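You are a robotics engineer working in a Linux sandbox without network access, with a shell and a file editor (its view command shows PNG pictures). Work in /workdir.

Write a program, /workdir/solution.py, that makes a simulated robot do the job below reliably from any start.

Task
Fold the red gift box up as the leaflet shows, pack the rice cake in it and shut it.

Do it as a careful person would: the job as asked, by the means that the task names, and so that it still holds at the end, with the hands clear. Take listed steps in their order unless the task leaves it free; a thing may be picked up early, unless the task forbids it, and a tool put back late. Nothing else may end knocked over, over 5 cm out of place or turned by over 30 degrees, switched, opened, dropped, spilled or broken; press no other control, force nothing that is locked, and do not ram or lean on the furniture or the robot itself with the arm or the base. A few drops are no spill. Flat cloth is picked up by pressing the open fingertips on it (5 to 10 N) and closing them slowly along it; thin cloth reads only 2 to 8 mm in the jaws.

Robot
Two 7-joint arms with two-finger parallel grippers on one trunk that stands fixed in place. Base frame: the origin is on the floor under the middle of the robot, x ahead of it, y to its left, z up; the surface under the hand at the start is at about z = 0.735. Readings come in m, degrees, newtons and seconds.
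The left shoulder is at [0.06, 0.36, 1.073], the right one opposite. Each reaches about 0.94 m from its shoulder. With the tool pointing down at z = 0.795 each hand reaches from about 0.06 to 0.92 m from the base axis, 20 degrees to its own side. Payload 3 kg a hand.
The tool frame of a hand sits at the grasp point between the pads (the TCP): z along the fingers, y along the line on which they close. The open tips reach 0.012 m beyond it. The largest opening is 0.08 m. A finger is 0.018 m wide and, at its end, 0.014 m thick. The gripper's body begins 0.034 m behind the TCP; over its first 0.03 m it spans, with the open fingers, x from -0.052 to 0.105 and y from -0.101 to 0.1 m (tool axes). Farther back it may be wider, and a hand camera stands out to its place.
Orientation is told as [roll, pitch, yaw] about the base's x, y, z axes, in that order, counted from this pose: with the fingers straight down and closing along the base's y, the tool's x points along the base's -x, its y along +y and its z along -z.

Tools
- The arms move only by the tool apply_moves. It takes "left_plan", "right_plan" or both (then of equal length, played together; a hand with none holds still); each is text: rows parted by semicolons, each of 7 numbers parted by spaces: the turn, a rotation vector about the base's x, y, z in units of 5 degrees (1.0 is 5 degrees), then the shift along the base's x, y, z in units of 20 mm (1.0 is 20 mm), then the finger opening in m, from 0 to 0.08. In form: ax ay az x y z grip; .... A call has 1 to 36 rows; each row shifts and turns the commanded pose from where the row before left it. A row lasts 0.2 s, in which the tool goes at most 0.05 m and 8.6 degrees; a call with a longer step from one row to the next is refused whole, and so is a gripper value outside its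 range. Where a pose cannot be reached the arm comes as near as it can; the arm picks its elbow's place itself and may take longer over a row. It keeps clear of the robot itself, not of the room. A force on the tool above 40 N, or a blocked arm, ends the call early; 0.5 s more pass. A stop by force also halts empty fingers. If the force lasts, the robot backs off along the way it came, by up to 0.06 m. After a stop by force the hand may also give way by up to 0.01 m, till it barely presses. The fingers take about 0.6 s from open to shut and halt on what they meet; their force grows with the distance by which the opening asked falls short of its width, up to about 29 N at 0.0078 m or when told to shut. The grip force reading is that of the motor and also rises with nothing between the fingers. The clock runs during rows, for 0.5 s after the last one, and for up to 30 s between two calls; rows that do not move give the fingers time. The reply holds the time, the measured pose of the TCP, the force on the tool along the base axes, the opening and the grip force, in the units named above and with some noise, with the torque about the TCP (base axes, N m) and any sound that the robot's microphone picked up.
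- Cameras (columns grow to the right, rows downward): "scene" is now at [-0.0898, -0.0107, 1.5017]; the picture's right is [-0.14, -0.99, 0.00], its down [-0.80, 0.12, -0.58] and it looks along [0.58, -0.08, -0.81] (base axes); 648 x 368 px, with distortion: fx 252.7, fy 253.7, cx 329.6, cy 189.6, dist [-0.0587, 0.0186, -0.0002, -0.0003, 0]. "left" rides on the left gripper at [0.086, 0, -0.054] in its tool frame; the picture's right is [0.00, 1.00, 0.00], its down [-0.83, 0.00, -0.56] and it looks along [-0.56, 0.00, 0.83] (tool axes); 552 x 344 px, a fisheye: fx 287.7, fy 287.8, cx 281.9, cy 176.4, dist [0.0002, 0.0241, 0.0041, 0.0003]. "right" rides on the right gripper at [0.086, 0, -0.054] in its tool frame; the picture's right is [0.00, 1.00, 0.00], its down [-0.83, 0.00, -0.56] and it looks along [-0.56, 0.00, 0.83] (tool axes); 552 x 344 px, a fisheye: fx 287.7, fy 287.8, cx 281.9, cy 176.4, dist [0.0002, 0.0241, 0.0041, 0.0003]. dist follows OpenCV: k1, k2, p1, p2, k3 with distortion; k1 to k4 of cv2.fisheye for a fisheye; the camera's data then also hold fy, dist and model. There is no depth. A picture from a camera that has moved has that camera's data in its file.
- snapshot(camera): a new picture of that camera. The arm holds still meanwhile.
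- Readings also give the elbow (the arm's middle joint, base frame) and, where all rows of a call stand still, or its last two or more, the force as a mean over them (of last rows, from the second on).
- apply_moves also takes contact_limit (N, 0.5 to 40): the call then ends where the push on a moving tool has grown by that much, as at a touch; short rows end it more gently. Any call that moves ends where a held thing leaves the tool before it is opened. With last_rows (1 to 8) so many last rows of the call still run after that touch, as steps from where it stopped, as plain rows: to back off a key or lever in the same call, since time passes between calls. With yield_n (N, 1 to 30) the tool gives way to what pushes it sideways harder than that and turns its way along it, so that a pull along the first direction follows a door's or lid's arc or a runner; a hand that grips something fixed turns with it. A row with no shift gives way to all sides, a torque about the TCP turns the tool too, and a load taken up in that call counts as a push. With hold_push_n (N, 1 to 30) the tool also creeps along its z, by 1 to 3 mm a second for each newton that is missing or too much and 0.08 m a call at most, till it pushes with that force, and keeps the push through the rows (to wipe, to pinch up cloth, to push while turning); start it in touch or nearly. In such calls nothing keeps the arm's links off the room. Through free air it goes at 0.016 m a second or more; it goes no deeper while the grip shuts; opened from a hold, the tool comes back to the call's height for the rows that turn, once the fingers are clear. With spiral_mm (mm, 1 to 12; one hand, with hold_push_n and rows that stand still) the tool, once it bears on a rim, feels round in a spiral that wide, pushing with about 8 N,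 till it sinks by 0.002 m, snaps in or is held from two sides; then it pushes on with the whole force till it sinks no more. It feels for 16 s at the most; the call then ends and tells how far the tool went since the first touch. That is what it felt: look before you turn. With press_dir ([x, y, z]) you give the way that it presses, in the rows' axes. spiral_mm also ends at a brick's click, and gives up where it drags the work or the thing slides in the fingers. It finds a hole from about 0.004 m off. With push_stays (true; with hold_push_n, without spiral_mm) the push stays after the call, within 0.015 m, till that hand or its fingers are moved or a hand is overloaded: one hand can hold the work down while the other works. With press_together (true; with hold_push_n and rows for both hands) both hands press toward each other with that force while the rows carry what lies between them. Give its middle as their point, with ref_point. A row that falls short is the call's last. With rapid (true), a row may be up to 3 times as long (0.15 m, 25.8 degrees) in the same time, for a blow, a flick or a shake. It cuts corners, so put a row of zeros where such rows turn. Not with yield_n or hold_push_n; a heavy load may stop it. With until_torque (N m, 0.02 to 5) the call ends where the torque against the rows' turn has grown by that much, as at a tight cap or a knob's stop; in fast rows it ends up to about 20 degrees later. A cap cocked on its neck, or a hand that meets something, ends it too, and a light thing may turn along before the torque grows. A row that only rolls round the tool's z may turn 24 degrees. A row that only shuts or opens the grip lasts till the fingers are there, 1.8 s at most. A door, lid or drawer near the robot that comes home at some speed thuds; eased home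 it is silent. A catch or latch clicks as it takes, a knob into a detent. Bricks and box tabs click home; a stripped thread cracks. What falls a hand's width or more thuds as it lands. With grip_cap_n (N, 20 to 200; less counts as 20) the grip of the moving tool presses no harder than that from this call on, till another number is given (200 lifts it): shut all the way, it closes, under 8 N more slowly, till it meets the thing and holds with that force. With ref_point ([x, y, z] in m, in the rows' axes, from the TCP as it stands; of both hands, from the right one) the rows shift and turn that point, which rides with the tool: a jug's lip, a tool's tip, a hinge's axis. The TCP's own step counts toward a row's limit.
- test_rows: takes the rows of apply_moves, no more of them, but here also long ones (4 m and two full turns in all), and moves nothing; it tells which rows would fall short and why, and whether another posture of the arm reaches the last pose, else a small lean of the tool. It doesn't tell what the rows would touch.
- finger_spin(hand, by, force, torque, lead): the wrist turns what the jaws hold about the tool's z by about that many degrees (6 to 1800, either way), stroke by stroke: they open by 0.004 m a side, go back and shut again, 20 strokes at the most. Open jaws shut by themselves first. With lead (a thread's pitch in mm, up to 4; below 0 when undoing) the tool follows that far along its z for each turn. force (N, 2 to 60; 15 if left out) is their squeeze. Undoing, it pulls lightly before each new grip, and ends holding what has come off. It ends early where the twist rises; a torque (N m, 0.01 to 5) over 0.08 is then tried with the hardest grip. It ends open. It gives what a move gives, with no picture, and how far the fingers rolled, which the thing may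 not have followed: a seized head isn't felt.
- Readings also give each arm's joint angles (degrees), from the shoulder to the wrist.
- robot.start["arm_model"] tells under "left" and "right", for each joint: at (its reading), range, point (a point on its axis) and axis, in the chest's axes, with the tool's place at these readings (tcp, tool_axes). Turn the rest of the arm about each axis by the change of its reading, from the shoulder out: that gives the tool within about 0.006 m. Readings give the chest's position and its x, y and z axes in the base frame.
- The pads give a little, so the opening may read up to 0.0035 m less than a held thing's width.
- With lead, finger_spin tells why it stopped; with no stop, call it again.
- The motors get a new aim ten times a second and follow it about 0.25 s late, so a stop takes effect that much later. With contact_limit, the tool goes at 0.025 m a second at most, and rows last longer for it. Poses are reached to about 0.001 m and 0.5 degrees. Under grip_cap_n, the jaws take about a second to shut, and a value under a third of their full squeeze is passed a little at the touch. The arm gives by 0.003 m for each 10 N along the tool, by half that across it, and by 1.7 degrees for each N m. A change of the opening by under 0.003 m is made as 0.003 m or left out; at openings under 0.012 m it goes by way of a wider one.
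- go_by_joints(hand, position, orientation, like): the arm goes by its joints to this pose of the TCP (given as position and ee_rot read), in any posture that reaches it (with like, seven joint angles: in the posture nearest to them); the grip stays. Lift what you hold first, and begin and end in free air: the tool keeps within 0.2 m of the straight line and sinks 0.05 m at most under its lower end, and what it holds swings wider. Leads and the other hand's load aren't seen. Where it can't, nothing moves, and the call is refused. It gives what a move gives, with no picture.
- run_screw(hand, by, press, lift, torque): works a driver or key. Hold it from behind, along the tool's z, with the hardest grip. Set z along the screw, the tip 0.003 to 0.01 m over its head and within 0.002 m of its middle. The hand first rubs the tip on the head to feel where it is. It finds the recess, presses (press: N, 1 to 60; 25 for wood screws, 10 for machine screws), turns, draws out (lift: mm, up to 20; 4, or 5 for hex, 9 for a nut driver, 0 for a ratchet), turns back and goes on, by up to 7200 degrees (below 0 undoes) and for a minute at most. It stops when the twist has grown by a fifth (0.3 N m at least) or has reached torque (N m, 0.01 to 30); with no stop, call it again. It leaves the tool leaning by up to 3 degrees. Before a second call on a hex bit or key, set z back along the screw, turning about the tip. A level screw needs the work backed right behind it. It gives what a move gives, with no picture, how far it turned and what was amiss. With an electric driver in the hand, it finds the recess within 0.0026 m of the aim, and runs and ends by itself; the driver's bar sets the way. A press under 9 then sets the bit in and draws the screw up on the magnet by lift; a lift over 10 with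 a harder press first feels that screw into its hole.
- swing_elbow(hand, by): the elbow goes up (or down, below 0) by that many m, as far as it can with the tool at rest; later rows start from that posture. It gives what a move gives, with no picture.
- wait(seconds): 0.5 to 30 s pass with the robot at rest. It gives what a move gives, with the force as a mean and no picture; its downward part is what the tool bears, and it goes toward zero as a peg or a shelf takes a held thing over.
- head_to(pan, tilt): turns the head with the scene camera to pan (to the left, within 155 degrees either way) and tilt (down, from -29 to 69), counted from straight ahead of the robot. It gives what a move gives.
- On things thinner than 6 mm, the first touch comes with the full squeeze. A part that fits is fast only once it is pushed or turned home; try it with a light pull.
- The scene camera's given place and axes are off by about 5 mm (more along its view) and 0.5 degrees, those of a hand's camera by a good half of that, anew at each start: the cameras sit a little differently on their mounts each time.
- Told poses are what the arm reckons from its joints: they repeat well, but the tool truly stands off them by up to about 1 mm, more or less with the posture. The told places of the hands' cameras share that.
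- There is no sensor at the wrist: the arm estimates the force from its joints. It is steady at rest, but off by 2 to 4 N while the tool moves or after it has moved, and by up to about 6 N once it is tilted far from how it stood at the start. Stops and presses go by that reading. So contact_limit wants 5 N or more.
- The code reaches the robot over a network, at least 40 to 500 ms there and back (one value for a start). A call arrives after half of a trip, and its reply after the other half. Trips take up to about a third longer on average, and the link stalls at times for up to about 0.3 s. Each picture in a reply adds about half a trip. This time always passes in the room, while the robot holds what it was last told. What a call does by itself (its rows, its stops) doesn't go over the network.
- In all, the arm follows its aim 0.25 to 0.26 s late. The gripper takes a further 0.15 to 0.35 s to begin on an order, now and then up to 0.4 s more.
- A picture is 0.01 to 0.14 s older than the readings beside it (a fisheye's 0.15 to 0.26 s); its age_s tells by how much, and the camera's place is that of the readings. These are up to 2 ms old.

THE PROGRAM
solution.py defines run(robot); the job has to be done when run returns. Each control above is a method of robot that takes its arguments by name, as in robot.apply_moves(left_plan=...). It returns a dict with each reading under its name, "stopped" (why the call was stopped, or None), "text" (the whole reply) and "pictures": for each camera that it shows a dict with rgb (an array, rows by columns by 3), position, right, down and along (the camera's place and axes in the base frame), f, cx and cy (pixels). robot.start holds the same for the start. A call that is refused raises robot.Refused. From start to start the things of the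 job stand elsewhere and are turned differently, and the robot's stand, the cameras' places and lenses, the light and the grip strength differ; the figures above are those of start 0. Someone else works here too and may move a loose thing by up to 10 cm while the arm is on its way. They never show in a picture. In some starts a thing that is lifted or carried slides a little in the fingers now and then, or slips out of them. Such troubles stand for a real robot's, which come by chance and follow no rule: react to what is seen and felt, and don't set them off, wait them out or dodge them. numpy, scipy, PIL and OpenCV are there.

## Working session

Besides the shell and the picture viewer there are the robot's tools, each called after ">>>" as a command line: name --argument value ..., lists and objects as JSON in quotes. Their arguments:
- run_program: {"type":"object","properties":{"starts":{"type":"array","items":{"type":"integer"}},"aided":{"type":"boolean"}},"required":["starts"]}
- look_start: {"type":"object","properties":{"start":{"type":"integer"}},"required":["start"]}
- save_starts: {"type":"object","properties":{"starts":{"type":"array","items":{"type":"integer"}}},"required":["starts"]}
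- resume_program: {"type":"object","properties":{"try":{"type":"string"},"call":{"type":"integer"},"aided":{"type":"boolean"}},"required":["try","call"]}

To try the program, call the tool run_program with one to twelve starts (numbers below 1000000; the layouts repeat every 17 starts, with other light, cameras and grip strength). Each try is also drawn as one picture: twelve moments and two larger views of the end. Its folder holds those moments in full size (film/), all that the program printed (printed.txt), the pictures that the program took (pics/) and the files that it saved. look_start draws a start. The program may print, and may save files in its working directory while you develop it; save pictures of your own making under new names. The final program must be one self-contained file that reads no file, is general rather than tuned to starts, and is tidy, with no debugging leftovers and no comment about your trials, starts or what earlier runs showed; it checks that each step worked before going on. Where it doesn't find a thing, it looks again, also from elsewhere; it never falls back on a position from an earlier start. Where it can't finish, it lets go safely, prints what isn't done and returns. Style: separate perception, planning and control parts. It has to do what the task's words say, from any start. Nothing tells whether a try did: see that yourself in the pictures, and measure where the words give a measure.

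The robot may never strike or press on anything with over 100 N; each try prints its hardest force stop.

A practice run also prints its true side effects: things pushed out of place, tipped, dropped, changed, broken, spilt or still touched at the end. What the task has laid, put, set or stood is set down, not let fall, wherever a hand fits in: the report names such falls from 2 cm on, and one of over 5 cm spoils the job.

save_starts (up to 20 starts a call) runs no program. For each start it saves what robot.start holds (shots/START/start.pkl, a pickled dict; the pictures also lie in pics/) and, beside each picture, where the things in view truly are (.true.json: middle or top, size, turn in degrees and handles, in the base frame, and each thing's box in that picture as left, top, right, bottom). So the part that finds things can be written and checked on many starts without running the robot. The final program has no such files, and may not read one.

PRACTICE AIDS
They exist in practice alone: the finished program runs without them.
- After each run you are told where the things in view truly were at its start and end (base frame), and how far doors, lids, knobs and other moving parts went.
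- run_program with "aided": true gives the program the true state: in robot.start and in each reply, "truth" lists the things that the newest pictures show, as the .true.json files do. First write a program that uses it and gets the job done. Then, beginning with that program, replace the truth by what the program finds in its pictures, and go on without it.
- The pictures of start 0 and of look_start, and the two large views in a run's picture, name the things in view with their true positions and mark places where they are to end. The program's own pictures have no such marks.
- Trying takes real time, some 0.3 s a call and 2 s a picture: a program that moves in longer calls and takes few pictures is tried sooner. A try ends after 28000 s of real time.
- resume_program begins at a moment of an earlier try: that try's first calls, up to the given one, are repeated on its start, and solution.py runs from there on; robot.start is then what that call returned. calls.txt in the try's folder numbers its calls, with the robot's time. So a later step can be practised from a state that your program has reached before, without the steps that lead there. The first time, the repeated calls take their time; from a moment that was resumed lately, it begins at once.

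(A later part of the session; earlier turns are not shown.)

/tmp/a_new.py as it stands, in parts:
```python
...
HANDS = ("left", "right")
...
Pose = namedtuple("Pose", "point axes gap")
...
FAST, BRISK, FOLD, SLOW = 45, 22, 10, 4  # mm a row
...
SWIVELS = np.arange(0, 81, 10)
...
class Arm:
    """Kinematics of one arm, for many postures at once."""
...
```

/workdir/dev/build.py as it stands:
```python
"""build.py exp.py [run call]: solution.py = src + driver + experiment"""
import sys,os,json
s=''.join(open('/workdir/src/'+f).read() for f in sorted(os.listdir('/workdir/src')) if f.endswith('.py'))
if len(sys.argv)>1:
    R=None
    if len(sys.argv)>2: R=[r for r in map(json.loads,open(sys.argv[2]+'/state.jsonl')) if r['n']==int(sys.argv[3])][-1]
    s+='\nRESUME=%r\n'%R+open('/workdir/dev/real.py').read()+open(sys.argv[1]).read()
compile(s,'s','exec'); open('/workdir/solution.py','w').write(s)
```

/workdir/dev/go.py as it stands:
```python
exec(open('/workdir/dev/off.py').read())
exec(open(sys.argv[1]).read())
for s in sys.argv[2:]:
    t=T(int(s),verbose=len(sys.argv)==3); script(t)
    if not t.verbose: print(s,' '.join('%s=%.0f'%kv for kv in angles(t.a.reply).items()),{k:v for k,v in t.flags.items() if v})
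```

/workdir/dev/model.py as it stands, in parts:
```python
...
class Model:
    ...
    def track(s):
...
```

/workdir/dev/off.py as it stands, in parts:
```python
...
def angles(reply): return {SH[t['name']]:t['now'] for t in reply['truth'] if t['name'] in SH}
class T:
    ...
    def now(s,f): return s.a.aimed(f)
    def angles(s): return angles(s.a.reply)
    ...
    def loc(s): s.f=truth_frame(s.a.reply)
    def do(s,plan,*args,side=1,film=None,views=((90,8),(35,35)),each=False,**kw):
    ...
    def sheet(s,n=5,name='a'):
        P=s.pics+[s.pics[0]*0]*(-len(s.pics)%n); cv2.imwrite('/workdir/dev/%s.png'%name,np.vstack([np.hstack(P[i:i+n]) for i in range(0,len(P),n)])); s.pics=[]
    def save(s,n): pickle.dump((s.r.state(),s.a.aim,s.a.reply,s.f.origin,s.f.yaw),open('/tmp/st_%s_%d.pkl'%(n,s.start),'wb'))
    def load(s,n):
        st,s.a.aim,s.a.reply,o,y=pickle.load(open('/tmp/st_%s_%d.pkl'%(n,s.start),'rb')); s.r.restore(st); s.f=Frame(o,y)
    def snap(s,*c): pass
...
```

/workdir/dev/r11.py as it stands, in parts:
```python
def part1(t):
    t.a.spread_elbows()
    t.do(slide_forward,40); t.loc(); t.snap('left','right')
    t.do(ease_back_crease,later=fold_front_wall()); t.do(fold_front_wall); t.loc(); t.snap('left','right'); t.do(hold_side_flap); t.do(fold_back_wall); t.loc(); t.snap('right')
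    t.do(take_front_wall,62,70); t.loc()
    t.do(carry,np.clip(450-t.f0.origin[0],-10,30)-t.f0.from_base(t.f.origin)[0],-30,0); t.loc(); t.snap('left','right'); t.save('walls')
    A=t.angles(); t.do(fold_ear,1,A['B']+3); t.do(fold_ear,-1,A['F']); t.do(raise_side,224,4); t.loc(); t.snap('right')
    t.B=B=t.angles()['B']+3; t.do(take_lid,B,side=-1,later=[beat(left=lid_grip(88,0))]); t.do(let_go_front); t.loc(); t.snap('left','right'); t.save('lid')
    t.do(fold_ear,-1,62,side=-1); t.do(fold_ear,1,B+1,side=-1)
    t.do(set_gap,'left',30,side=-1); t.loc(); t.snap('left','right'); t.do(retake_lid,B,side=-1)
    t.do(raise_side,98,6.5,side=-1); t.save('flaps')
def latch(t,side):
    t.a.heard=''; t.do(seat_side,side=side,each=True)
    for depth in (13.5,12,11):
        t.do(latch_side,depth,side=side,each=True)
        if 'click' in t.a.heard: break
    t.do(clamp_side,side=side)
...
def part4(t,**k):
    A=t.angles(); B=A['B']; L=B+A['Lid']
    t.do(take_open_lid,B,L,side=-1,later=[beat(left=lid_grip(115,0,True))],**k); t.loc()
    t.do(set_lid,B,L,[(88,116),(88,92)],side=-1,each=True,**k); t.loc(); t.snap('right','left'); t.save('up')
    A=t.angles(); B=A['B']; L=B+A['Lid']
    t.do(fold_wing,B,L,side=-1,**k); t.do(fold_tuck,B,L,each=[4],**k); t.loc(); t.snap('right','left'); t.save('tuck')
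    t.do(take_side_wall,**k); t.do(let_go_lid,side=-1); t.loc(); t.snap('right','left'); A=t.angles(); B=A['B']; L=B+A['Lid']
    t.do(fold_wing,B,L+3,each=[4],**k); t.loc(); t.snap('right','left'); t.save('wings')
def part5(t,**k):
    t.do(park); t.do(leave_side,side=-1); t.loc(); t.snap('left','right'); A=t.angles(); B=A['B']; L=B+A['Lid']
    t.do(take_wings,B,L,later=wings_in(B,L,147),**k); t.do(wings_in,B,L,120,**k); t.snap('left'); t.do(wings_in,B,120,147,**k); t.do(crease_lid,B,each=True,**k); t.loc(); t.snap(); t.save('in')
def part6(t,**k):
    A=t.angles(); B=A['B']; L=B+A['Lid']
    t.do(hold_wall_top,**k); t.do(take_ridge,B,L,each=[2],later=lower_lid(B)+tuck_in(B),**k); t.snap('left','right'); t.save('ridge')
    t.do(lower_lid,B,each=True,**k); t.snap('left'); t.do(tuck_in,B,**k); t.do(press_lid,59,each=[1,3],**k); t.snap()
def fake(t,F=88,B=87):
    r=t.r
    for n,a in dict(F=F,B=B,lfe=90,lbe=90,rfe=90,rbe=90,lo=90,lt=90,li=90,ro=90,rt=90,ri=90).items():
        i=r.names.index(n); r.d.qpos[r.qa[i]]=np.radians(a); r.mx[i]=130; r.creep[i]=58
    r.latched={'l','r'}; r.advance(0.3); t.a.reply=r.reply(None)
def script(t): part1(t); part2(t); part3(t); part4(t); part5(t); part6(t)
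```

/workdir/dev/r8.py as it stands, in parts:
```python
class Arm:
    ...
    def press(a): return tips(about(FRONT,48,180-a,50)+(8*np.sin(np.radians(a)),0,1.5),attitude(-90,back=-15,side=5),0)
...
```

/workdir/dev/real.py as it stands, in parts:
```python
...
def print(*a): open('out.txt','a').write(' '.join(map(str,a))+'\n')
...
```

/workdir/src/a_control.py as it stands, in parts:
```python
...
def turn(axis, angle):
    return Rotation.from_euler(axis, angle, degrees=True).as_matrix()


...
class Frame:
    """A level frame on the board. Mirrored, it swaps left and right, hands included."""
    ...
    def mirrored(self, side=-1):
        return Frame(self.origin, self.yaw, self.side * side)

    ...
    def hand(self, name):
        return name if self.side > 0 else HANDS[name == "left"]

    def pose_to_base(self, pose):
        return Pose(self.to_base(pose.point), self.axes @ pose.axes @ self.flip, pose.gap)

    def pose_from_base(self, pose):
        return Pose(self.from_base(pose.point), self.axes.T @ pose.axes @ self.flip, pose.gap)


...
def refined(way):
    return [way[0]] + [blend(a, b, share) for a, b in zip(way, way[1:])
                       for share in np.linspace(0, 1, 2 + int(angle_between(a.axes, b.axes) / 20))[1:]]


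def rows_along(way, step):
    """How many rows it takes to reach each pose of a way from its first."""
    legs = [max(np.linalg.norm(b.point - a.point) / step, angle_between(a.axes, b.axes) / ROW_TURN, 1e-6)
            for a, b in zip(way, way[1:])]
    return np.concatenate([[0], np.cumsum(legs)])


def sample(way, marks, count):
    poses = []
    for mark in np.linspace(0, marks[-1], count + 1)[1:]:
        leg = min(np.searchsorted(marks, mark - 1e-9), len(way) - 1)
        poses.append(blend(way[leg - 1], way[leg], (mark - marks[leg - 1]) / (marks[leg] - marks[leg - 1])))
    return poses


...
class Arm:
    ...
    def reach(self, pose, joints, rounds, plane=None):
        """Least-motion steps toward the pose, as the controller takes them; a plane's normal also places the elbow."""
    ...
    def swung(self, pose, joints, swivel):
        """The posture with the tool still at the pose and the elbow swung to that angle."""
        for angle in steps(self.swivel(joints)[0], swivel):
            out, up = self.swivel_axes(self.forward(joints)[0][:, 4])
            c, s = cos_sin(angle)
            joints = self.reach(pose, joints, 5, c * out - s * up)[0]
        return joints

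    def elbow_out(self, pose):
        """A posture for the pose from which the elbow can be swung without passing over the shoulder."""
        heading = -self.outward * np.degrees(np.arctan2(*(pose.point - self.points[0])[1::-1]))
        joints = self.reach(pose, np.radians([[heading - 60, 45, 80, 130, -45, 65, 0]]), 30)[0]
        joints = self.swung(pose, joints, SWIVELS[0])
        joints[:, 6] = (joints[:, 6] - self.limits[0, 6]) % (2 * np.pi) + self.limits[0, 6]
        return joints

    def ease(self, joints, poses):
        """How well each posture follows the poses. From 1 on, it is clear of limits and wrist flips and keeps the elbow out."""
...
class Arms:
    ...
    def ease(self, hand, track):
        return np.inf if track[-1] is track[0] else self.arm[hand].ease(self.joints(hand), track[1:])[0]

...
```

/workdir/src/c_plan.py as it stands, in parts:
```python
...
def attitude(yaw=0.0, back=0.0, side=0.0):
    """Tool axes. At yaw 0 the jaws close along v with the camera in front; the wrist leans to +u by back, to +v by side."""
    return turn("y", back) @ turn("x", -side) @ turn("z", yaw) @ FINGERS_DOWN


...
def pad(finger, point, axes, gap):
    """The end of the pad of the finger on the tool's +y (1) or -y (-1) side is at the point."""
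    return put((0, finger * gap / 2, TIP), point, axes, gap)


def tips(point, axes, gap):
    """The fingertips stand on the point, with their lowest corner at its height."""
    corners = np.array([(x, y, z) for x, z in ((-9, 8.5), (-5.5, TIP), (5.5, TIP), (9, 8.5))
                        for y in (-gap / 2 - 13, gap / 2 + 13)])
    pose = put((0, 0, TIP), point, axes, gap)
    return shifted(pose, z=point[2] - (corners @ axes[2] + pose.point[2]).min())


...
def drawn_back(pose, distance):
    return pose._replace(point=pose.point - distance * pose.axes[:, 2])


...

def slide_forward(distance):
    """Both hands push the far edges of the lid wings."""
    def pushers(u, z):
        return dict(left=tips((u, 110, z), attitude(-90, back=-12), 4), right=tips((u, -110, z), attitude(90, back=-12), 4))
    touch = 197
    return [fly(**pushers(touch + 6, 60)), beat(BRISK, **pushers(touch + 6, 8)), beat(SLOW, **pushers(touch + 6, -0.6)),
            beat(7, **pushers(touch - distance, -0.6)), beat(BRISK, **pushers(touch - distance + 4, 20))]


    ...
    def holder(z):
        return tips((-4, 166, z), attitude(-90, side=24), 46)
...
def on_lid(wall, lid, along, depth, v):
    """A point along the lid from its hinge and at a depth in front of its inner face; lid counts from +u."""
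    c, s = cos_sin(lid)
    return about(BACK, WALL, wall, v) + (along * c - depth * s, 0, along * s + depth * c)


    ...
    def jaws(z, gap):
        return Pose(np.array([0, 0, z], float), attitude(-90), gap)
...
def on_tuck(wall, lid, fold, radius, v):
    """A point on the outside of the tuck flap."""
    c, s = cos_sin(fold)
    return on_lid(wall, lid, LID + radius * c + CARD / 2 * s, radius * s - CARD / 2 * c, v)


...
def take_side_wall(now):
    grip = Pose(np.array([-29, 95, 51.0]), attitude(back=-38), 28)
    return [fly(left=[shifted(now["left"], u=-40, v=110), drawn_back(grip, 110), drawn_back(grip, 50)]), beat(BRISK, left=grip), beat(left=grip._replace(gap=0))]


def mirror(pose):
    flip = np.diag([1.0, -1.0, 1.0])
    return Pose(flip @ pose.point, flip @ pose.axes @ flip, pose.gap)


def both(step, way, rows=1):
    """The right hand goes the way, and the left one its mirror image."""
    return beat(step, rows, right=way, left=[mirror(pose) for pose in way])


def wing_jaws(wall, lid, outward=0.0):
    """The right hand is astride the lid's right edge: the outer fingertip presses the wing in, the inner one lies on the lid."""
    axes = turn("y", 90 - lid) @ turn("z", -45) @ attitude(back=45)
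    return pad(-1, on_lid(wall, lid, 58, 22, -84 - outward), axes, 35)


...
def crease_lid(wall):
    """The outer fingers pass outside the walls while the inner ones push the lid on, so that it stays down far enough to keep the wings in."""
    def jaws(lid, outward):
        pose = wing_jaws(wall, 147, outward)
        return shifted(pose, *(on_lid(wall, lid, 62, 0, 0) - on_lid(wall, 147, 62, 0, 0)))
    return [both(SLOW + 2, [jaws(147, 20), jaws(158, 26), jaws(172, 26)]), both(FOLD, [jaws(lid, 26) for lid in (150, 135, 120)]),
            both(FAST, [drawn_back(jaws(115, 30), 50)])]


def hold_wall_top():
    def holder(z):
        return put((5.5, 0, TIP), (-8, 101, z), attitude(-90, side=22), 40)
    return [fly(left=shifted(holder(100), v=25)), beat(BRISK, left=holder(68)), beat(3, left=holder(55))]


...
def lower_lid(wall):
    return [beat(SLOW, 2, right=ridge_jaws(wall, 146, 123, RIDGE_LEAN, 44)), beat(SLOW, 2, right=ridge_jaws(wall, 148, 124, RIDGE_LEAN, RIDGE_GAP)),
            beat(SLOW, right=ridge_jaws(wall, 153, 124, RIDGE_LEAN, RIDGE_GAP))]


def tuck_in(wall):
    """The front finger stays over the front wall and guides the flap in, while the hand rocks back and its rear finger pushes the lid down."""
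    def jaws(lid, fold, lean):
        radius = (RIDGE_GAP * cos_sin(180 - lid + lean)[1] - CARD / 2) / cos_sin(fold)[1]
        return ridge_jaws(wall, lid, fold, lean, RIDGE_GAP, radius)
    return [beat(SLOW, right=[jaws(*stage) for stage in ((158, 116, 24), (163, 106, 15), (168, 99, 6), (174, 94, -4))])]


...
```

```bash
cd /workdir; cat > dev/reach.py <<'E'
"""reach.py record | map [names]: best ease per step over a grid of workplaces"""
exec(open('/workdir/dev/off.py').read())
def best(arm,track):
    q=arm.elbow_out(track[0]); P=np.vstack([arm.swung(track[0],q,s) for s in SWIVELS])
    P[:,6]=(P[:,6]-arm.limits[0,6])%(2*np.pi)+arm.limits[0,6]
    e=arm.ease(P,track); return e.max(),SWIVELS[e.argmax()]
D=pickle.load(open('/workdir/shots/8/start.pkl','rb')); ARM={h:Arm(D,h) for h in HANDS}
def track_of(way): 
    way=refined(way); m=rows_along(way,30); return [way[0]]+sample(way,m,max(1,int(np.ceil(m[-1]))))
def show(name,hand,way,xs=(400,450,500),ys=(-250,-170,-100,-30),yaw=0):
    tr=track_of(way); out=[]
    for x in xs:
        out.append(' '.join('%4.1f/%d'%(max(e,-9),s/10) for e,s in (best(ARM[hand],[Frame((x,y,744),yaw).pose_to_base(p) for p in tr]) for y in ys)))
    print('%-18s %s '%(name,hand[0]),' | '.join(out))
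if __name__=='__main__' and sys.argv[1:2]==['record']:
    exec(open('/workdir/dev/r11.py').read()); t=T(8,verbose=False); REC=[]; do=t.do
    def rec(plan,*args,side=1,**k):
        f=t.f.mirrored(side); beats=plan(t.now(f),*args) if 'now' in plan.__code__.co_varnames[:1] else plan(*args)
        for h in HANDS:
            ways=[b.ways[h] for b in beats if h in b.ways]
            if not ways: continue
            way=sum(ways,[]); way=way[len(ways[0])-1:] if beats[0].free and h in beats[0].ways else [t.now(f)[h]]+way
            if len(way)>1: REC.append((plan.__name__,f.hand(h),[t.f.pose_from_base(f.pose_to_base(p)) for p in way]))
        do(plan,*args,side=side,**k)
    t.do=rec; script(t); pickle.dump(REC,open('/tmp/rec.pkl','wb'))
if __name__=='__main__' and sys.argv[1:2]==['map']:
    for n,h,w in pickle.load(open('/tmp/rec.pkl','rb')):
        if (len(sys.argv)<3 or n in sys.argv[2:]) and n not in('seat_side','latch_side','clamp_side','set_gap','retake_lid','park'): show(n,h,w)
E
python3 dev/reach.py record; time python3 dev/reach.py map
```

```text
slide_forward      l   2.7/4  2.8/4  2.8/4  2.8/4 |  2.6/4  2.7/4  2.7/4  2.7/4 |  2.3/3  2.5/4  2.6/4  2.7/4
slide_forward      r   2.8/4  2.8/4  2.8/4  2.8/4 |  2.7/4  2.7/4  2.7/4  2.7/4 |  2.7/4  2.7/4  2.7/4  2.7/4
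ease_back_crease   l   2.8/4  2.8/4  2.7/6  2.6/6 |  2.8/5  2.8/4  2.7/6  2.7/6 |  2.9/5  2.8/6  2.8/6  2.8/6
ease_back_crease   r   2.7/6  2.7/6  2.7/6  2.7/6 |  2.6/6  2.6/6  2.6/6  2.6/6 |  2.5/6  2.5/6  2.5/6  2.5/6
fold_front_wall    l   2.4/6  2.4/6  2.4/6  2.3/6 |  2.4/6  2.4/5  2.4/5  2.4/5 |  2.4/6  2.4/5  2.4/5  2.4/5
hold_side_flap     l   2.7/6  2.9/6  2.8/6  2.4/6 |  2.6/6  2.8/6  2.9/6  2.9/6 |  2.5/6  2.7/6  2.9/6  2.9/6
fold_back_wall     r   1.6/7  2.0/6  2.6/5  2.6/5 |  2.3/6  2.5/5  2.4/5  2.1/4 |  2.3/5  1.9/5 -9.0/2 -9.0/6
take_front_wall    l   3.0/4  2.9/6  2.8/6  2.0/3 |  3.0/5  2.9/6  2.8/6  2.5/3 |  3.0/5  2.9/6  2.9/6  2.8/6
carry              l   2.8/4  2.8/4  2.9/4  2.6/4 |  2.8/4  2.8/4  2.8/4  2.8/4 |  2.7/4  2.8/4  2.8/4  2.8/4
fold_ear           r   1.3/6  1.4/5  1.8/5  2.3/5 |  2.2/6  2.3/6  2.6/6  2.7/6 |  2.7/6  2.7/6  2.7/6  2.8/5
fold_ear           r   0.6/8  0.6/8  0.5/3  0.3/2 |  1.4/8  1.4/8  1.3/3  1.3/2 |  2.3/7  2.1/4  2.0/3  1.6/2
raise_side         l   3.0/4  3.0/4  3.0/5  2.6/4 |  3.0/4  3.0/4  3.0/6  3.0/4 |  3.0/4  3.0/4  3.0/6  3.0/6
raise_side         r   1.5/8  1.4/8  1.4/8  1.5/7 |  2.2/7  2.2/7  2.2/7  2.4/7 |  2.8/6  2.7/6  2.7/6  2.7/6
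take_lid           r   2.8/4  2.8/4  2.8/4  2.7/4 |  2.9/4  2.9/4  2.7/4  2.5/4 |  2.9/4  2.9/4  2.6/4  2.4/3
let_go_front       l   2.6/6  2.5/6  2.3/6  1.5/6 |  2.6/6  2.6/6  2.5/6  2.2/6 |  2.6/6  2.6/6  2.6/6  2.5/6
fold_ear           l  -0.3/2 -0.6/2 -0.6/2 -0.3/2 |  0.5/2  0.4/2  0.4/2  0.8/2 |  1.2/2  1.2/2  1.4/2  1.7/2
fold_ear           l   2.6/4  2.7/4  2.8/5  2.7/6 |  2.6/5  2.7/4  2.8/5  2.7/5 |  2.6/5  2.7/5  2.8/4  2.8/5
raise_side         r   2.7/4  2.8/4  2.7/4  2.7/4 |  2.8/4  2.8/4  2.7/4  2.7/4 |  2.8/4  2.8/4  2.7/4  2.6/4
raise_side         l   1.9/7  2.1/6  2.2/7  1.8/7 |  2.7/6  2.7/6  2.7/6  2.5/6 |  2.7/6  2.7/6  2.7/6  2.7/6
swing_lid          r   2.4/4  2.3/3  2.4/3  2.0/3 |  2.6/4  2.6/4  2.4/4  2.4/3 |  2.6/4  2.6/4  2.5/4  2.4/3
bar_side           l   2.4/6  1.6/5  0.8/4  0.1/5 |  2.3/6  2.2/6  1.4/6  0.9/6 |  2.3/6  2.2/6  2.1/6  1.6/7
let_go_lid         r   2.5/6  2.2/6  2.2/4  1.7/4 |  2.8/6  2.8/5  2.7/4  2.1/4 |  2.9/6  2.9/5  2.8/4  2.5/4
roll_side          r   1.3/8  1.2/8  1.3/8  1.5/7 |  2.1/7  2.0/7  2.1/7  2.3/7 |  2.5/7  2.5/7  2.5/7  2.5/6
leave_side         r   1.2/6  1.2/6  1.2/6  1.4/6 |  2.0/5  2.0/5  2.1/5  2.1/5 |  2.1/3  2.1/3  2.2/4  2.2/4
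take_lid           r   2.4/6  2.1/3  2.1/3  1.7/2 |  2.8/5  2.8/5  2.4/3  1.8/3 |  2.9/5  2.8/4  2.6/4  2.3/3
lift_bar           l   2.6/4  2.5/6  1.6/7  0.8/7 |  2.6/4  2.5/6  2.3/7  1.5/7 |  2.6/4  2.5/6  2.5/6  2.3/7
roll_side          l   2.1/4  2.2/4  2.2/5  1.8/6 |  2.5/6  2.5/6  2.5/6  2.5/6 |  2.4/6  2.5/6  2.5/6  2.6/6
let_go_lid         r   2.3/5  2.0/4  1.8/4  1.6/3 |  2.8/5  2.8/5  2.2/4  1.7/3 |  2.9/5  2.8/5  2.6/4  2.1/4
push_lid_back      r   1.8/5  1.8/5  1.5/5  1.4/5 |  2.3/4  2.3/4  2.2/4  2.1/4 |  2.3/4  2.3/4  2.3/3  2.3/3
leave_side         l   2.3/4  2.2/4  1.8/6  1.5/6 |  2.3/4  2.3/4  2.2/4  2.2/4 |  2.3/4  2.3/4  2.2/4  2.2/4
take_cake          l   2.9/4  2.9/5  2.9/5  2.8/6 |  2.9/4  3.0/5  2.9/5  2.9/6 |  2.7/4  2.9/5  3.0/5  2.9/5
lay_cake           l   1.8/7  1.3/8  1.1/8  1.0/8 |  2.4/5  2.1/7  1.9/7  1.9/8 |  2.4/4  2.4/4  2.4/4  2.3/5
take_open_lid      r   2.0/3  1.7/3  1.7/2  1.7/2 |  1.8/3  1.7/2  1.7/2  1.7/2 |  1.6/2  1.7/2  1.6/2  1.4/2
set_lid            r   0.9/3 -0.0/2  0.2/2  0.7/2 |  1.4/3  0.7/2  1.0/2  1.1/2 |  1.6/3  1.2/2  1.2/2  0.8/2
fold_wing          l   1.2/7  1.1/2  1.2/2  1.3/2 |  0.9/8  1.3/8  1.1/2  1.2/2 |  1.1/8  1.2/2  1.4/2  1.4/2
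fold_tuck          l   2.6/6  2.7/7  2.8/7  2.8/7 |  2.4/7  2.6/7  2.7/7  2.7/7 |  0.0/8  2.5/7  2.6/7  2.6/7
take_side_wall     l   0.1/9 -0.0/9  0.1/9  0.5/9 |  0.5/9  0.6/9  0.7/9  0.9/9 |  0.7/8  0.6/8  0.8/8  1.1/8
let_go_lid         r   2.0/6  1.8/3  1.7/3  1.3/3 |  2.7/5  2.3/4  1.7/3  1.5/3 |  2.8/5  2.6/4  2.0/4  1.8/3
fold_wing          r   1.1/8  0.9/9  0.7/9  0.8/2 |  1.8/8  1.6/8  1.5/2  1.1/2 |  2.5/7  2.2/3  1.7/8  1.5/2
leave_side         l  -0.2/9 -0.2/9  0.0/9  0.1/9 |  0.0/8  0.1/8  0.3/8  0.6/8 |  0.5/8  0.6/8  0.8/8  1.1/8
take_wings         l   2.8/4  2.8/4  2.8/5  2.8/6 |  2.8/4  2.8/4  2.8/4  2.8/6 |  2.8/4  2.9/4  2.9/4  2.9/4
take_wings         r   2.9/6  2.9/6  2.8/6  2.8/6 |  2.9/6  2.9/6  2.9/6  2.9/6 |  2.9/6  2.9/6  2.9/6  2.9/6
wings_in           l   1.2/2  1.0/6  1.2/6  1.4/6 |  1.7/5  1.7/6  1.8/6  2.0/6 |  2.2/5  2.2/6  2.2/6  2.3/7
wings_in           r   1.9/7  1.8/8  2.0/7  1.8/6 |  2.5/7  2.4/7  2.3/7  2.3/7 |  2.4/7  2.4/7  2.3/7  2.3/7
wings_in           l  -1.9/3 -2.6/3 -2.1/9 -1.3/9 | -1.6/2 -2.0/9 -1.5/9 -0.7/9 | -1.2/4 -1.4/9 -0.9/9 -0.1/9
wings_in           r   0.9/7  1.2/7  0.9/9 -0.2/9 |  1.7/7  1.8/8  1.0/8  0.2/9 |  2.1/7  1.7/8  1.4/8  0.7/9
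crease_lid         l  -3.0/2 -3.4/2 -3.7/2 -4.0/2 | -2.7/2 -2.9/2 -3.1/2 -3.3/2 | -1.0/3 -2.4/2 -2.5/2 -2.7/2
crease_lid         r   0.8/9 -2.4/3 -3.4/3 -4.0/3 |  1.5/7 -1.9/3 -2.7/3 -3.2/3 |  2.4/7 -1.4/3 -2.1/3 -2.6/3
hold_wall_top      l   2.8/6  2.7/6  2.7/6  2.3/7 |  2.8/6  2.8/6  2.7/6  2.7/6 |  2.8/5  2.8/6  2.8/6  2.7/6
take_ridge         r  -0.1/2  0.4/2  0.9/3  1.7/3 |  0.6/3  1.0/3  1.6/3  2.2/4 |  1.3/4  1.7/4  2.2/4  2.8/6
lower_lid          r   1.3/3  1.6/3  2.1/3  2.6/4 |  1.9/4  2.1/4  2.6/4  2.9/6 |  2.5/5  2.7/5  2.8/6  2.9/6
tuck_in            r   0.8/6  1.3/5  1.8/5  2.2/6 |  1.5/6  1.7/6  2.0/7  2.1/6 |  1.8/8  1.8/7  1.9/7  2.0/6
press_lid          r   1.2/8  1.6/8  2.2/7  2.7/7 |  2.0/7  2.4/7  2.7/7  2.7/6 |  2.7/7  2.7/5  2.7/6  2.7/6
real	0m58.335s
user	0m58.406s
sys	0m0.083s
```

```bash
cd /workdir; cat > dev/y.py <<'E'
exec(open('/workdir/dev/reach.py').read())
def wj(lid,flip,share,yaw=-45,lean=45,base=90):
    axes = turn("y", 90 - base - share*(lid-90)) @ turn("z", yaw) @ attitude(180*flip,back=lean)
    return pad(1 if flip else -1, on_lid(88, lid, 58, 22, -84), axes, 35)
for flip,share,yaw,lean in ((0,.6,-45,45),(0,.4,-45,45),(1,1,-45,45),(1,.6,-45,45),(0,.6,-30,45),(0,.6,-30,35)):
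    way=[wj(l,flip,share,yaw,lean) for l in (90,105,120,135,147)]
    show(str((flip,share,yaw,lean)),'right',way); show('','left',[mirror(p) for p in way])
E
python3 dev/y.py
```

```text
(0, 0.6, -45, 45)  r   1.6/8  1.6/8  1.8/7  1.1/7 |  2.4/7  2.3/7  2.2/7  1.9/7 |  2.5/7  2.4/7  2.3/7  2.3/7
                   l   0.5/6  0.1/6 -0.0/6  0.2/7 |  1.1/6  0.8/6  0.7/6  1.1/7 |  1.7/6  1.4/6  1.4/7  1.9/7
(0, 0.4, -45, 45)  r   2.1/7  2.0/7  2.2/7  2.2/7 |  2.4/7  2.3/7  2.3/7  2.2/7 |  2.3/7  2.3/7  2.3/7  2.2/7
                   l   1.5/2  1.5/2  1.5/2  1.7/6 |  2.0/3  2.1/6  2.1/6  2.1/6 |  2.2/6  2.2/6  2.2/6  2.2/7
(1, 1, -45, 45)    r   0.9/7  1.0/7  1.4/8  1.4/8 |  1.7/7  1.7/8  1.5/8  1.4/8 |  1.9/7  1.6/8  1.5/8  1.4/8
                   l   1.4/8  1.5/8  1.5/8  1.4/8 |  1.3/8  1.4/8  1.4/8  1.4/8 |  1.2/8  1.4/8  1.3/8  1.3/8
(1, 0.6, -45, 45)  r   1.6/8  1.6/8  1.8/7  1.7/8 |  2.4/7  2.3/7  2.2/7  2.2/7 |  2.5/7  2.4/7  2.3/7  2.3/7
                   l   1.4/8  1.5/8  1.6/8  1.6/8 |  1.8/7  1.6/7  1.6/7  1.8/7 |  1.9/7  2.1/7  2.1/7  2.3/7
(0, 0.6, -30, 45)  r   1.8/7  1.8/7  2.1/7  2.2/7 |  2.4/7  2.3/7  2.3/7  2.3/7 |  2.4/7  2.4/7  2.4/7  2.4/7
                   l   2.0/5  2.0/6  2.0/6  2.0/6 |  2.4/6  2.4/6  2.3/6  2.3/7 |  2.1/6  2.3/6  2.3/6  2.3/7
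(0, 0.6, -30, 35)  r   1.3/8  1.4/8  1.8/8  1.1/6 |  2.1/7  2.1/7  2.1/7  1.8/6 |  2.3/7  2.2/6  2.2/6  2.2/6
                   l   1.4/4  1.1/4  1.1/5  0.8/5 |  1.6/4  1.6/5  1.6/5  1.4/5 |  2.2/5  2.3/5  2.1/5  2.0/6
```

```bash
cd /workdir; grep -h "out of reach" runs/034*/out.txt | cut -c1-60,100-330; cat > dev/y.py <<'E'
exec(open('/workdir/dev/reach.py').read())
for lean in (38,30,22):
    g=Pose(np.array([-29, 95, 51.0]), attitude(back=-lean), 28); way=[drawn_back(g,60),g]
    show('side wall %d'%lean,'left',way); show('','right',[mirror(p) for p in way])
for lean,side,yaw in ((28,-15,90),(22,-15,90),(22,0,90),(28,0,90)):
    way=[pad(1, on_tuck(88, l, f, 38, 5), attitude(yaw, back=-lean, side=side), 56) for l,f in ((132,64),(141,110),(153,124))]
    show('ridge %d %d'%(lean,side),'right',way); show('','left',[mirror(p) for p in way])
E
python3 dev/y.py
```

```text
103 fold_tuck.3 t=220 d[-31.  -6.] y12 t0 | F=62 B=86 Lid=18 0.  5.] g6 HOP left hand out of reach, approached as far as the arm can: row 1 TROUBLE stopped in row 15 (left hand): the force on the tool passed its limit at 44 N (the readings are from after the stop); the commanded pose is now
27 fold_ear.5 t=73 d[0. 0.] y0 t0 | F=62 B=52 rfe=70 | l[-0.ght hand out of reach, approached as far as the arm can: row 1
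side wall 38       l   0.0/9 -0.1/9  0.0/9  0.4/9 |  0.5/9  0.5/9  0.7/9  0.9/9 |  0.7/8  0.6/8  0.7/8  1.1/8
                   r  -0.4/4 -0.6/5 -0.2/6 -6.0/2 |  0.4/4  0.2/5  0.5/6  1.0/8 |  1.1/5  1.0/5  1.2/7  1.5/8
side wall 30       l   0.3/9  0.2/9  0.4/9  0.8/9 |  0.5/8  0.6/9  0.7/9  1.0/8 |  1.1/8  1.0/8  1.2/8  1.5/8
                   r   0.0/3 -0.2/4  0.1/6  0.8/8 |  0.8/3  0.7/4 -7.2/2  1.4/8 |  1.6/3  1.4/4  1.6/6  1.7/8
side wall 22       l   0.6/9  0.6/9  0.8/9  0.9/8 |  1.0/2  0.9/8  1.1/8  1.5/8 |  1.7/2  1.4/8  1.5/8  1.8/7
                   r   0.1/3  0.2/3  0.5/5  1.1/8 |  1.1/2  1.1/2 -9.0/9  1.8/8 |  1.7/3  1.8/3  2.0/5  2.2/7
ridge 28 -15       r   0.8/3  1.2/2  1.6/2  2.3/3 |  1.3/4  1.8/3  2.3/3  2.7/6 |  1.9/5  2.4/4  2.7/6  2.7/6
                   l   2.9/6  2.9/6  2.8/6  2.7/6 |  2.9/5  2.9/6  2.8/6  2.7/6 |  2.9/5  2.9/6  2.9/6  2.8/6
ridge 22 -15       r   0.6/3  1.1/3  1.7/3  2.4/4 |  1.3/4  1.7/4  2.3/4  2.7/6 |  2.0/5  2.4/5  2.7/6  2.7/6
                   l   2.9/5  2.9/6  2.8/6  2.7/6 |  2.9/5  2.9/6  2.8/6  2.8/6 |  2.9/5  2.9/6  2.9/6  2.8/6
ridge 22 0         r   0.4/3  1.1/3  1.8/4  2.7/7 |  1.2/3  1.8/3  2.5/5  2.7/6 |  2.0/4  2.5/5  2.7/6  2.8/6
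                   l   2.9/5  2.9/6  2.8/6  2.7/6 |  2.9/5  2.9/6  2.9/6  2.8/6 |  2.9/5  2.9/6  2.9/6  2.8/6
ridge 28 0         r   0.3/3  0.9/3  1.7/3  2.6/5 |  1.1/3  1.6/3  2.3/4  2.7/7 |  1.9/3  2.3/4  2.7/7  2.7/6
                   l   2.9/5  2.9/6  2.8/6  2.7/6 |  2.9/5  2.9/6  2.8/6  2.8/6 |  2.9/5  2.9/6  2.9/6  2.8/6
```

```bash
cd /workdir; python3 - <<'E'
s=open('src/c_plan.py').read()
s=s.replace('''axes = turn("y", 90 - lid) @ turn("z", -45) @ attitude(back=45)''','''axes = turn("y", 0.45 * (90 - lid)) @ turn("z", -45) @ attitude(back=45)''')
s=s.replace("attitude(back=-38), 28)","attitude(back=-31), 28)")
open('src/c_plan.py','w').write(s)
s=open('dev/r11.py').read()
i=s.index('def part6'); j=s.index('def fake')
s=s[:i]+'''def part6(t,**k):
    A=t.angles(); B=A['B']; L=B+A['Lid']; k=dict(k,side=-1)
    t.do(hold_wall_top,**k); t.snap('left','right'); t.do(take_ridge,B,L,each=[2],later=lower_lid(B)+tuck_in(B),**k); t.snap('left','right'); t.save('ridge')
    t.do(lower_lid,B,each=True,**k); t.snap('left'); t.do(tuck_in,B,**k); t.do(press_lid,59,each=[1,3],**k); t.snap()
    t.do(park); t.do(park,side=-1); t.snap()
'''+s[j:]
open('dev/r11.py','w').write(s)
E
cat > dev/x.py <<'E'
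exec(open('/workdir/dev/r11.py').read())
def script(t):
    t.load('cake'); part4(t); part5(t,film=1); part6(t,film=1); t.pics=t.pics[:6]+t.pics[8:14]; t.sheet(6)
E
python3 dev/go.py dev/x.py 8
```

```text
take_open_lid t=213 d[-0.  0.] y-0.0 t0 |  | HSr=1 Lid/Rtip+=26 Lid/Rtip-=26 Rtip+/rw=6 Rtip-/rw=6 cake/floor=3
set_lid.0 t=216 d[0. 0.] y0.1 t0 | B=89 Lid=26 | 
set_lid.1 t=217 d[0. 0.] y0.1 t0 | Lid=4 | 
fold_wing t=227 d[-1. -0.] y-0.3 t0 | lw=72 | HSl=1 Ltip+/lw=9
fold_tuck.0 t=235 d[-3. -2.] y2.0 t0 | T=128 | HSl=1 Ltip-/T=9
fold_tuck.4 t=236 d[-2. -1.] y0.2 t0 | T=65 | 
take_side_wall t=244 d[-0. -0.] y0.0 t0 |  | HSl=1 Ltip+/lo=46 Ltip-/li=41 Ltip-/lt=27
let_go_lid t=247 d[ 0. -1.] y0.1 t0 | Lid=8 | HSr=1
fold_wing.0 t=257 d[2. 3.] y1.2 t1 | rw=138 | lbe/lo=8 lt/lw=8
fold_wing.4 t=259 d[-0.  0.] y0.0 t0 | rw=72 | Ltip+/lo=38 Ltip-/li=38 Rtip-/rw=3
park t=260 d[-0. -0.] y-0.0 t0 |  | Ltip+/lo=44
leave_side t=264 d[-0. -0.] y-0.1 t0 |  | Ltip+/lo=33 Ltip-/li=33
take_wings t=272 d[-0.  0.] y-0.0 t0 | Lid=10 lw=106 rw=106 | HSl=1 Lid/Ltip-=4 Lid/Rtip+=4 Ltip+/lw=4 Rtip-/rw=4
wings_in t=274 d[-0.  0.] y-0.0 t0 | B=89 Lid=30 | 
wings_in t=276 d[0. 0.] y-0.0 t0 | Lid=60 lw=108 rw=108 | Lid/Ltip-=10 Lid/Rtip+=10
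crease_lid.0 t=278 d[ 0. -0.] y-0.0 t0 | B=90 Lid=85 T=49 lw=87 rw=87 | B/lt=8 B/rt=8 F/T=11 Lid/Ltip-=21 Lid/Rtip+=21
crease_lid.1 t=280 d[ 0. -0.] y-0.0 t0 | Lid=50 T=64 | 
crease_lid.2 t=282 d[ 0. -0.] y-0.0 t0 |  | 
hold_wall_top t=287 d[1. 0.] y0.3 t0 | Lid=55 | Rtip+/rt=7 Rtip+/rw=3 Rtip-/rt=6 Rtip-/rw=4
take_ridge.0 t=294 d[1. 1.] y0.4 t0 | Lid=50 | HSl=1
take_ridge.2 t=298 d[2. 1.] y0.1 t0 | Lid=56 T=113 | Ltip-/T=6
lower_lid.0 t=299 d[2. 2.] y-0.1 t0 | Lid=57 | Lid/Ltip+=7
lower_lid.1 t=300 d[2. 2.] y-0.1 t0 | B=90 Lid=63 T=122 | Lid/Ltip+=18
lower_lid.2 t=301 d[2. 2.] y-0.2 t0 | Lid=70 T=120 | 
tuck_in t=303 d[0. 3.] y0.9 t0 | Lid=81 T=96 | Lid/Ltip+=29 Ltip-/T=14
press_lid.0 t=305 d[0. 3.] y0.8 t0 | B=86 Lid=89 T=88 | Lid/Ltip+=18
press_lid.1 t=307 d[0. 3.] y0.8 t0 | Lid=94 T=84 | Lid/Ltip-=2
press_lid.3 t=308 d[1. 3.] y0.7 t0 |  | Lid/Ltip+=9
park t=310 d[1. 3.] y0.7 t0 |  | Rtip+/rt=1 Rtip-/rt=1
park t=313 d[1. 3.] y0.7 t0 |  | 
```

```bash
cd /workdir; python3 - <<'E'
s=open('src/c_plan.py').read()
s=s.replace("jaws(158, 26), jaws(172, 26)]","jaws(158, 26), jaws(166, 26)]")
s=s.replace("(-8, 101, z)","(-8, 102.5, z)").replace("holder(55))]","holder(54.5))]")
i=s.index('def mirror('); j=s.index('def wing_jaws')
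m=s[i:j]; s=s[:i]+s[j:]
s=s.replace('def slide_forward',m+'''def survey(view):
    """Both hands look down on the blank: first from the front, then from the sides."""
    pose = (tips((20, -150, 240), attitude(back=15), 76), tips((50, -175, 200), attitude(90), 76))[view]
    return [both(FAST, [pose])._replace(free=True)]


def slide_forward''')
open('src/c_plan.py','w').write(s)
s=open('dev/r11.py').read()
s=s.replace("t.do(slide_forward,40); t.loc()","t.do(survey,0); t.snap(); t.do(survey,1); t.snap(); t.do(slide_forward,40,each=[1]); t.loc()")
s=s.replace("t.a.heard=''; t.do(seat_side,side=side,each=True)","t.snap('left','right'); t.a.heard=''; t.do(seat_side,side=side,each=True)")
open('dev/r11.py','w').write(s)
E
python3 - <<'E'
import json,glob
for s in range(17):
    th={}
    for f in glob.glob('/workdir/shots/%d/pics/*.true.json'%s):
        for t in json.load(open(f))['things']: th[t['name']]=t
    if s==0: print(list(th))
    print(s,[ (k[:5],th[k]['centre'],th[k].get('yaw')) for k in th if k in('red gift box',) or 'board' in k or 'leaf' in k or 'mat' in k])
E
(python3 dev/go.py dev/r11.py 1 3 5  > /tmp/o1.txt 2>&1 &); python3 dev/go.py dev/r11.py 8 10 16 > /tmp/o2.txt 2>&1; sleep 8; cat /tmp/o1.txt /tmp/o2.txt | sed "s/HS[lr]=1 \?//g; s/'[a-z_0-9-]*': '',\? \?//g" | cut -c1-700; python3 dev/build.py dev/r11.py
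```

```text
['red gift box', 'rice cake', 'red gift box inside', 'red gift box right inner wall', 'red gift box right wall top', 'red gift box right back ear', 'red gift box right outer wall', 'red gift box right lid wing', 'red gift box right front ear', 'red gift box back wall', 'gift box leaflet', 'red gift box lid', 'red gift box left lid wing', 'gift box work board', 'red gift box tuck flap', 'red gift box front wall']
0 [('red g', [0.386, -0.192, 0.745], -89.0), ('gift ', [0.749, -0.185, 0.877], -89.0), ('gift ', [0.571, -0.188, 0.739], -89.0)]
1 [('red g', [0.425, -0.085, 0.745], -91.0), ('gift ', [0.789, -0.089, 0.877], -91.0), ('gift ', [0.61, -0.087, 0.739], -91.0)]
2 [('red g', [0.37, -0.021, 0.745], -90.0), ('gift ', [0.734, -0.019, 0.877], -90.0), ('gift ', [0.555, -0.02, 0.739], -90.0)]
3 [('red g', [0.409, -0.23, 0.745], -88.0)]
4 [('red g', [0.376, -0.14, 0.745], -86.0), ('gift ', [0.739, -0.118, 0.877], -86.0), ('gift ', [0.56, -0.129, 0.739], -86.0)]
5 [('red g', [0.464, -0.135, 0.745], -88.0)]
6 [('red g', [0.434, -0.14, 0.745], -91.0), ('gift ', [0.798, -0.148, 0.877], -91.0)]
7 [('red g', [0.617, -0.108, 0.745], -43.0), ('gift ', [0.866, 0.158, 0.877], -43.0)]
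8 [('red g', [0.432, -0.186, 0.745], -93.0), ('gift ', [0.617, -0.197, 0.739], -93.0)]
9 [('red g', [0.431, -0.131, 0.745], -91.0), ('gift ', [0.795, -0.137, 0.877], -91.0), ('gift ', [0.616, -0.134, 0.739], -91.0)]
10 [('red g', [0.385, -0.126, 0.745], -89.0), ('gift ', [0.57, -0.121, 0.739], -89.0), ('gift ', [0.748, -0.117, 0.877], -89.0)]
11 [('red g', [0.421, -0.139, 0.745], -89.0), ('gift ', [0.606, -0.137, 0.739], -89.0)]
12 [('red g', [0.437, -0.17, 0.745], -88.0), ('gift ', [0.622, -0.164, 0.739], -88.0), ('gift ', [0.8, -0.158, 0.877], -88.0)]
13 [('red g', [0.42, -0.109, 0.745], -89.0), ('gift ', [0.605, -0.105, 0.739], -89.0)]
14 [('red g', [0.383, -0.075, 0.745], -89.0), ('gift ', [0.746, -0.071, 0.877], -89.0), ('gift ', [0.568, -0.073, 0.739], -89.0)]
15 [('red g', [0.364, -0.133, 0.745], -88.0)]
16 [('red g', [0.476, -0.072, 0.745], -87.0)]
1 F=86 B=87 Lid=89 T=89 lfe=89 lbe=89 lw=87 lo=89 lt=90 li=90 rfe=89 rbe=89 rw=87 ro=89 rt=90 ri=90 {}
3 F=86 B=87 Lid=89 T=88 lfe=89 lbe=89 lw=87 lo=89 lt=90 li=90 rfe=89 rbe=89 rw=87 ro=89 rt=90 ri=90 {'let_go_lid-1': '!q7l=1', 'leave_side-1': '!q7l=1', 'take_side_wall1': '!q7l=1 ', 'fold_wing1': '!q7l=1'}
5 F=86 B=87 Lid=89 T=89 lfe=89 lbe=89 lw=87 lo=89 lt=90 li=90 rfe=89 rbe=89 rw=87 ro=89 rt=90 ri=90 {}
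8 F=86 B=87 Lid=89 T=89 lfe=89 lbe=89 lw=87 lo=89 lt=90 li=90 rfe=89 rbe=89 rw=87 ro=89 rt=90 ri=90 {}
10 F=86 B=87 Lid=89 T=89 lfe=89 lbe=89 lw=87 lo=89 lt=90 li=90 rfe=89 rbe=89 rw=87 ro=89 rt=90 ri=90 {}
16 F=86 B=87 Lid=89 T=88 lfe=89 lbe=89 lw=87 lo=89 lt=90 li=90 rfe=89 rbe=89 rw=87 ro=89 rt=90 ri=90 {}
```

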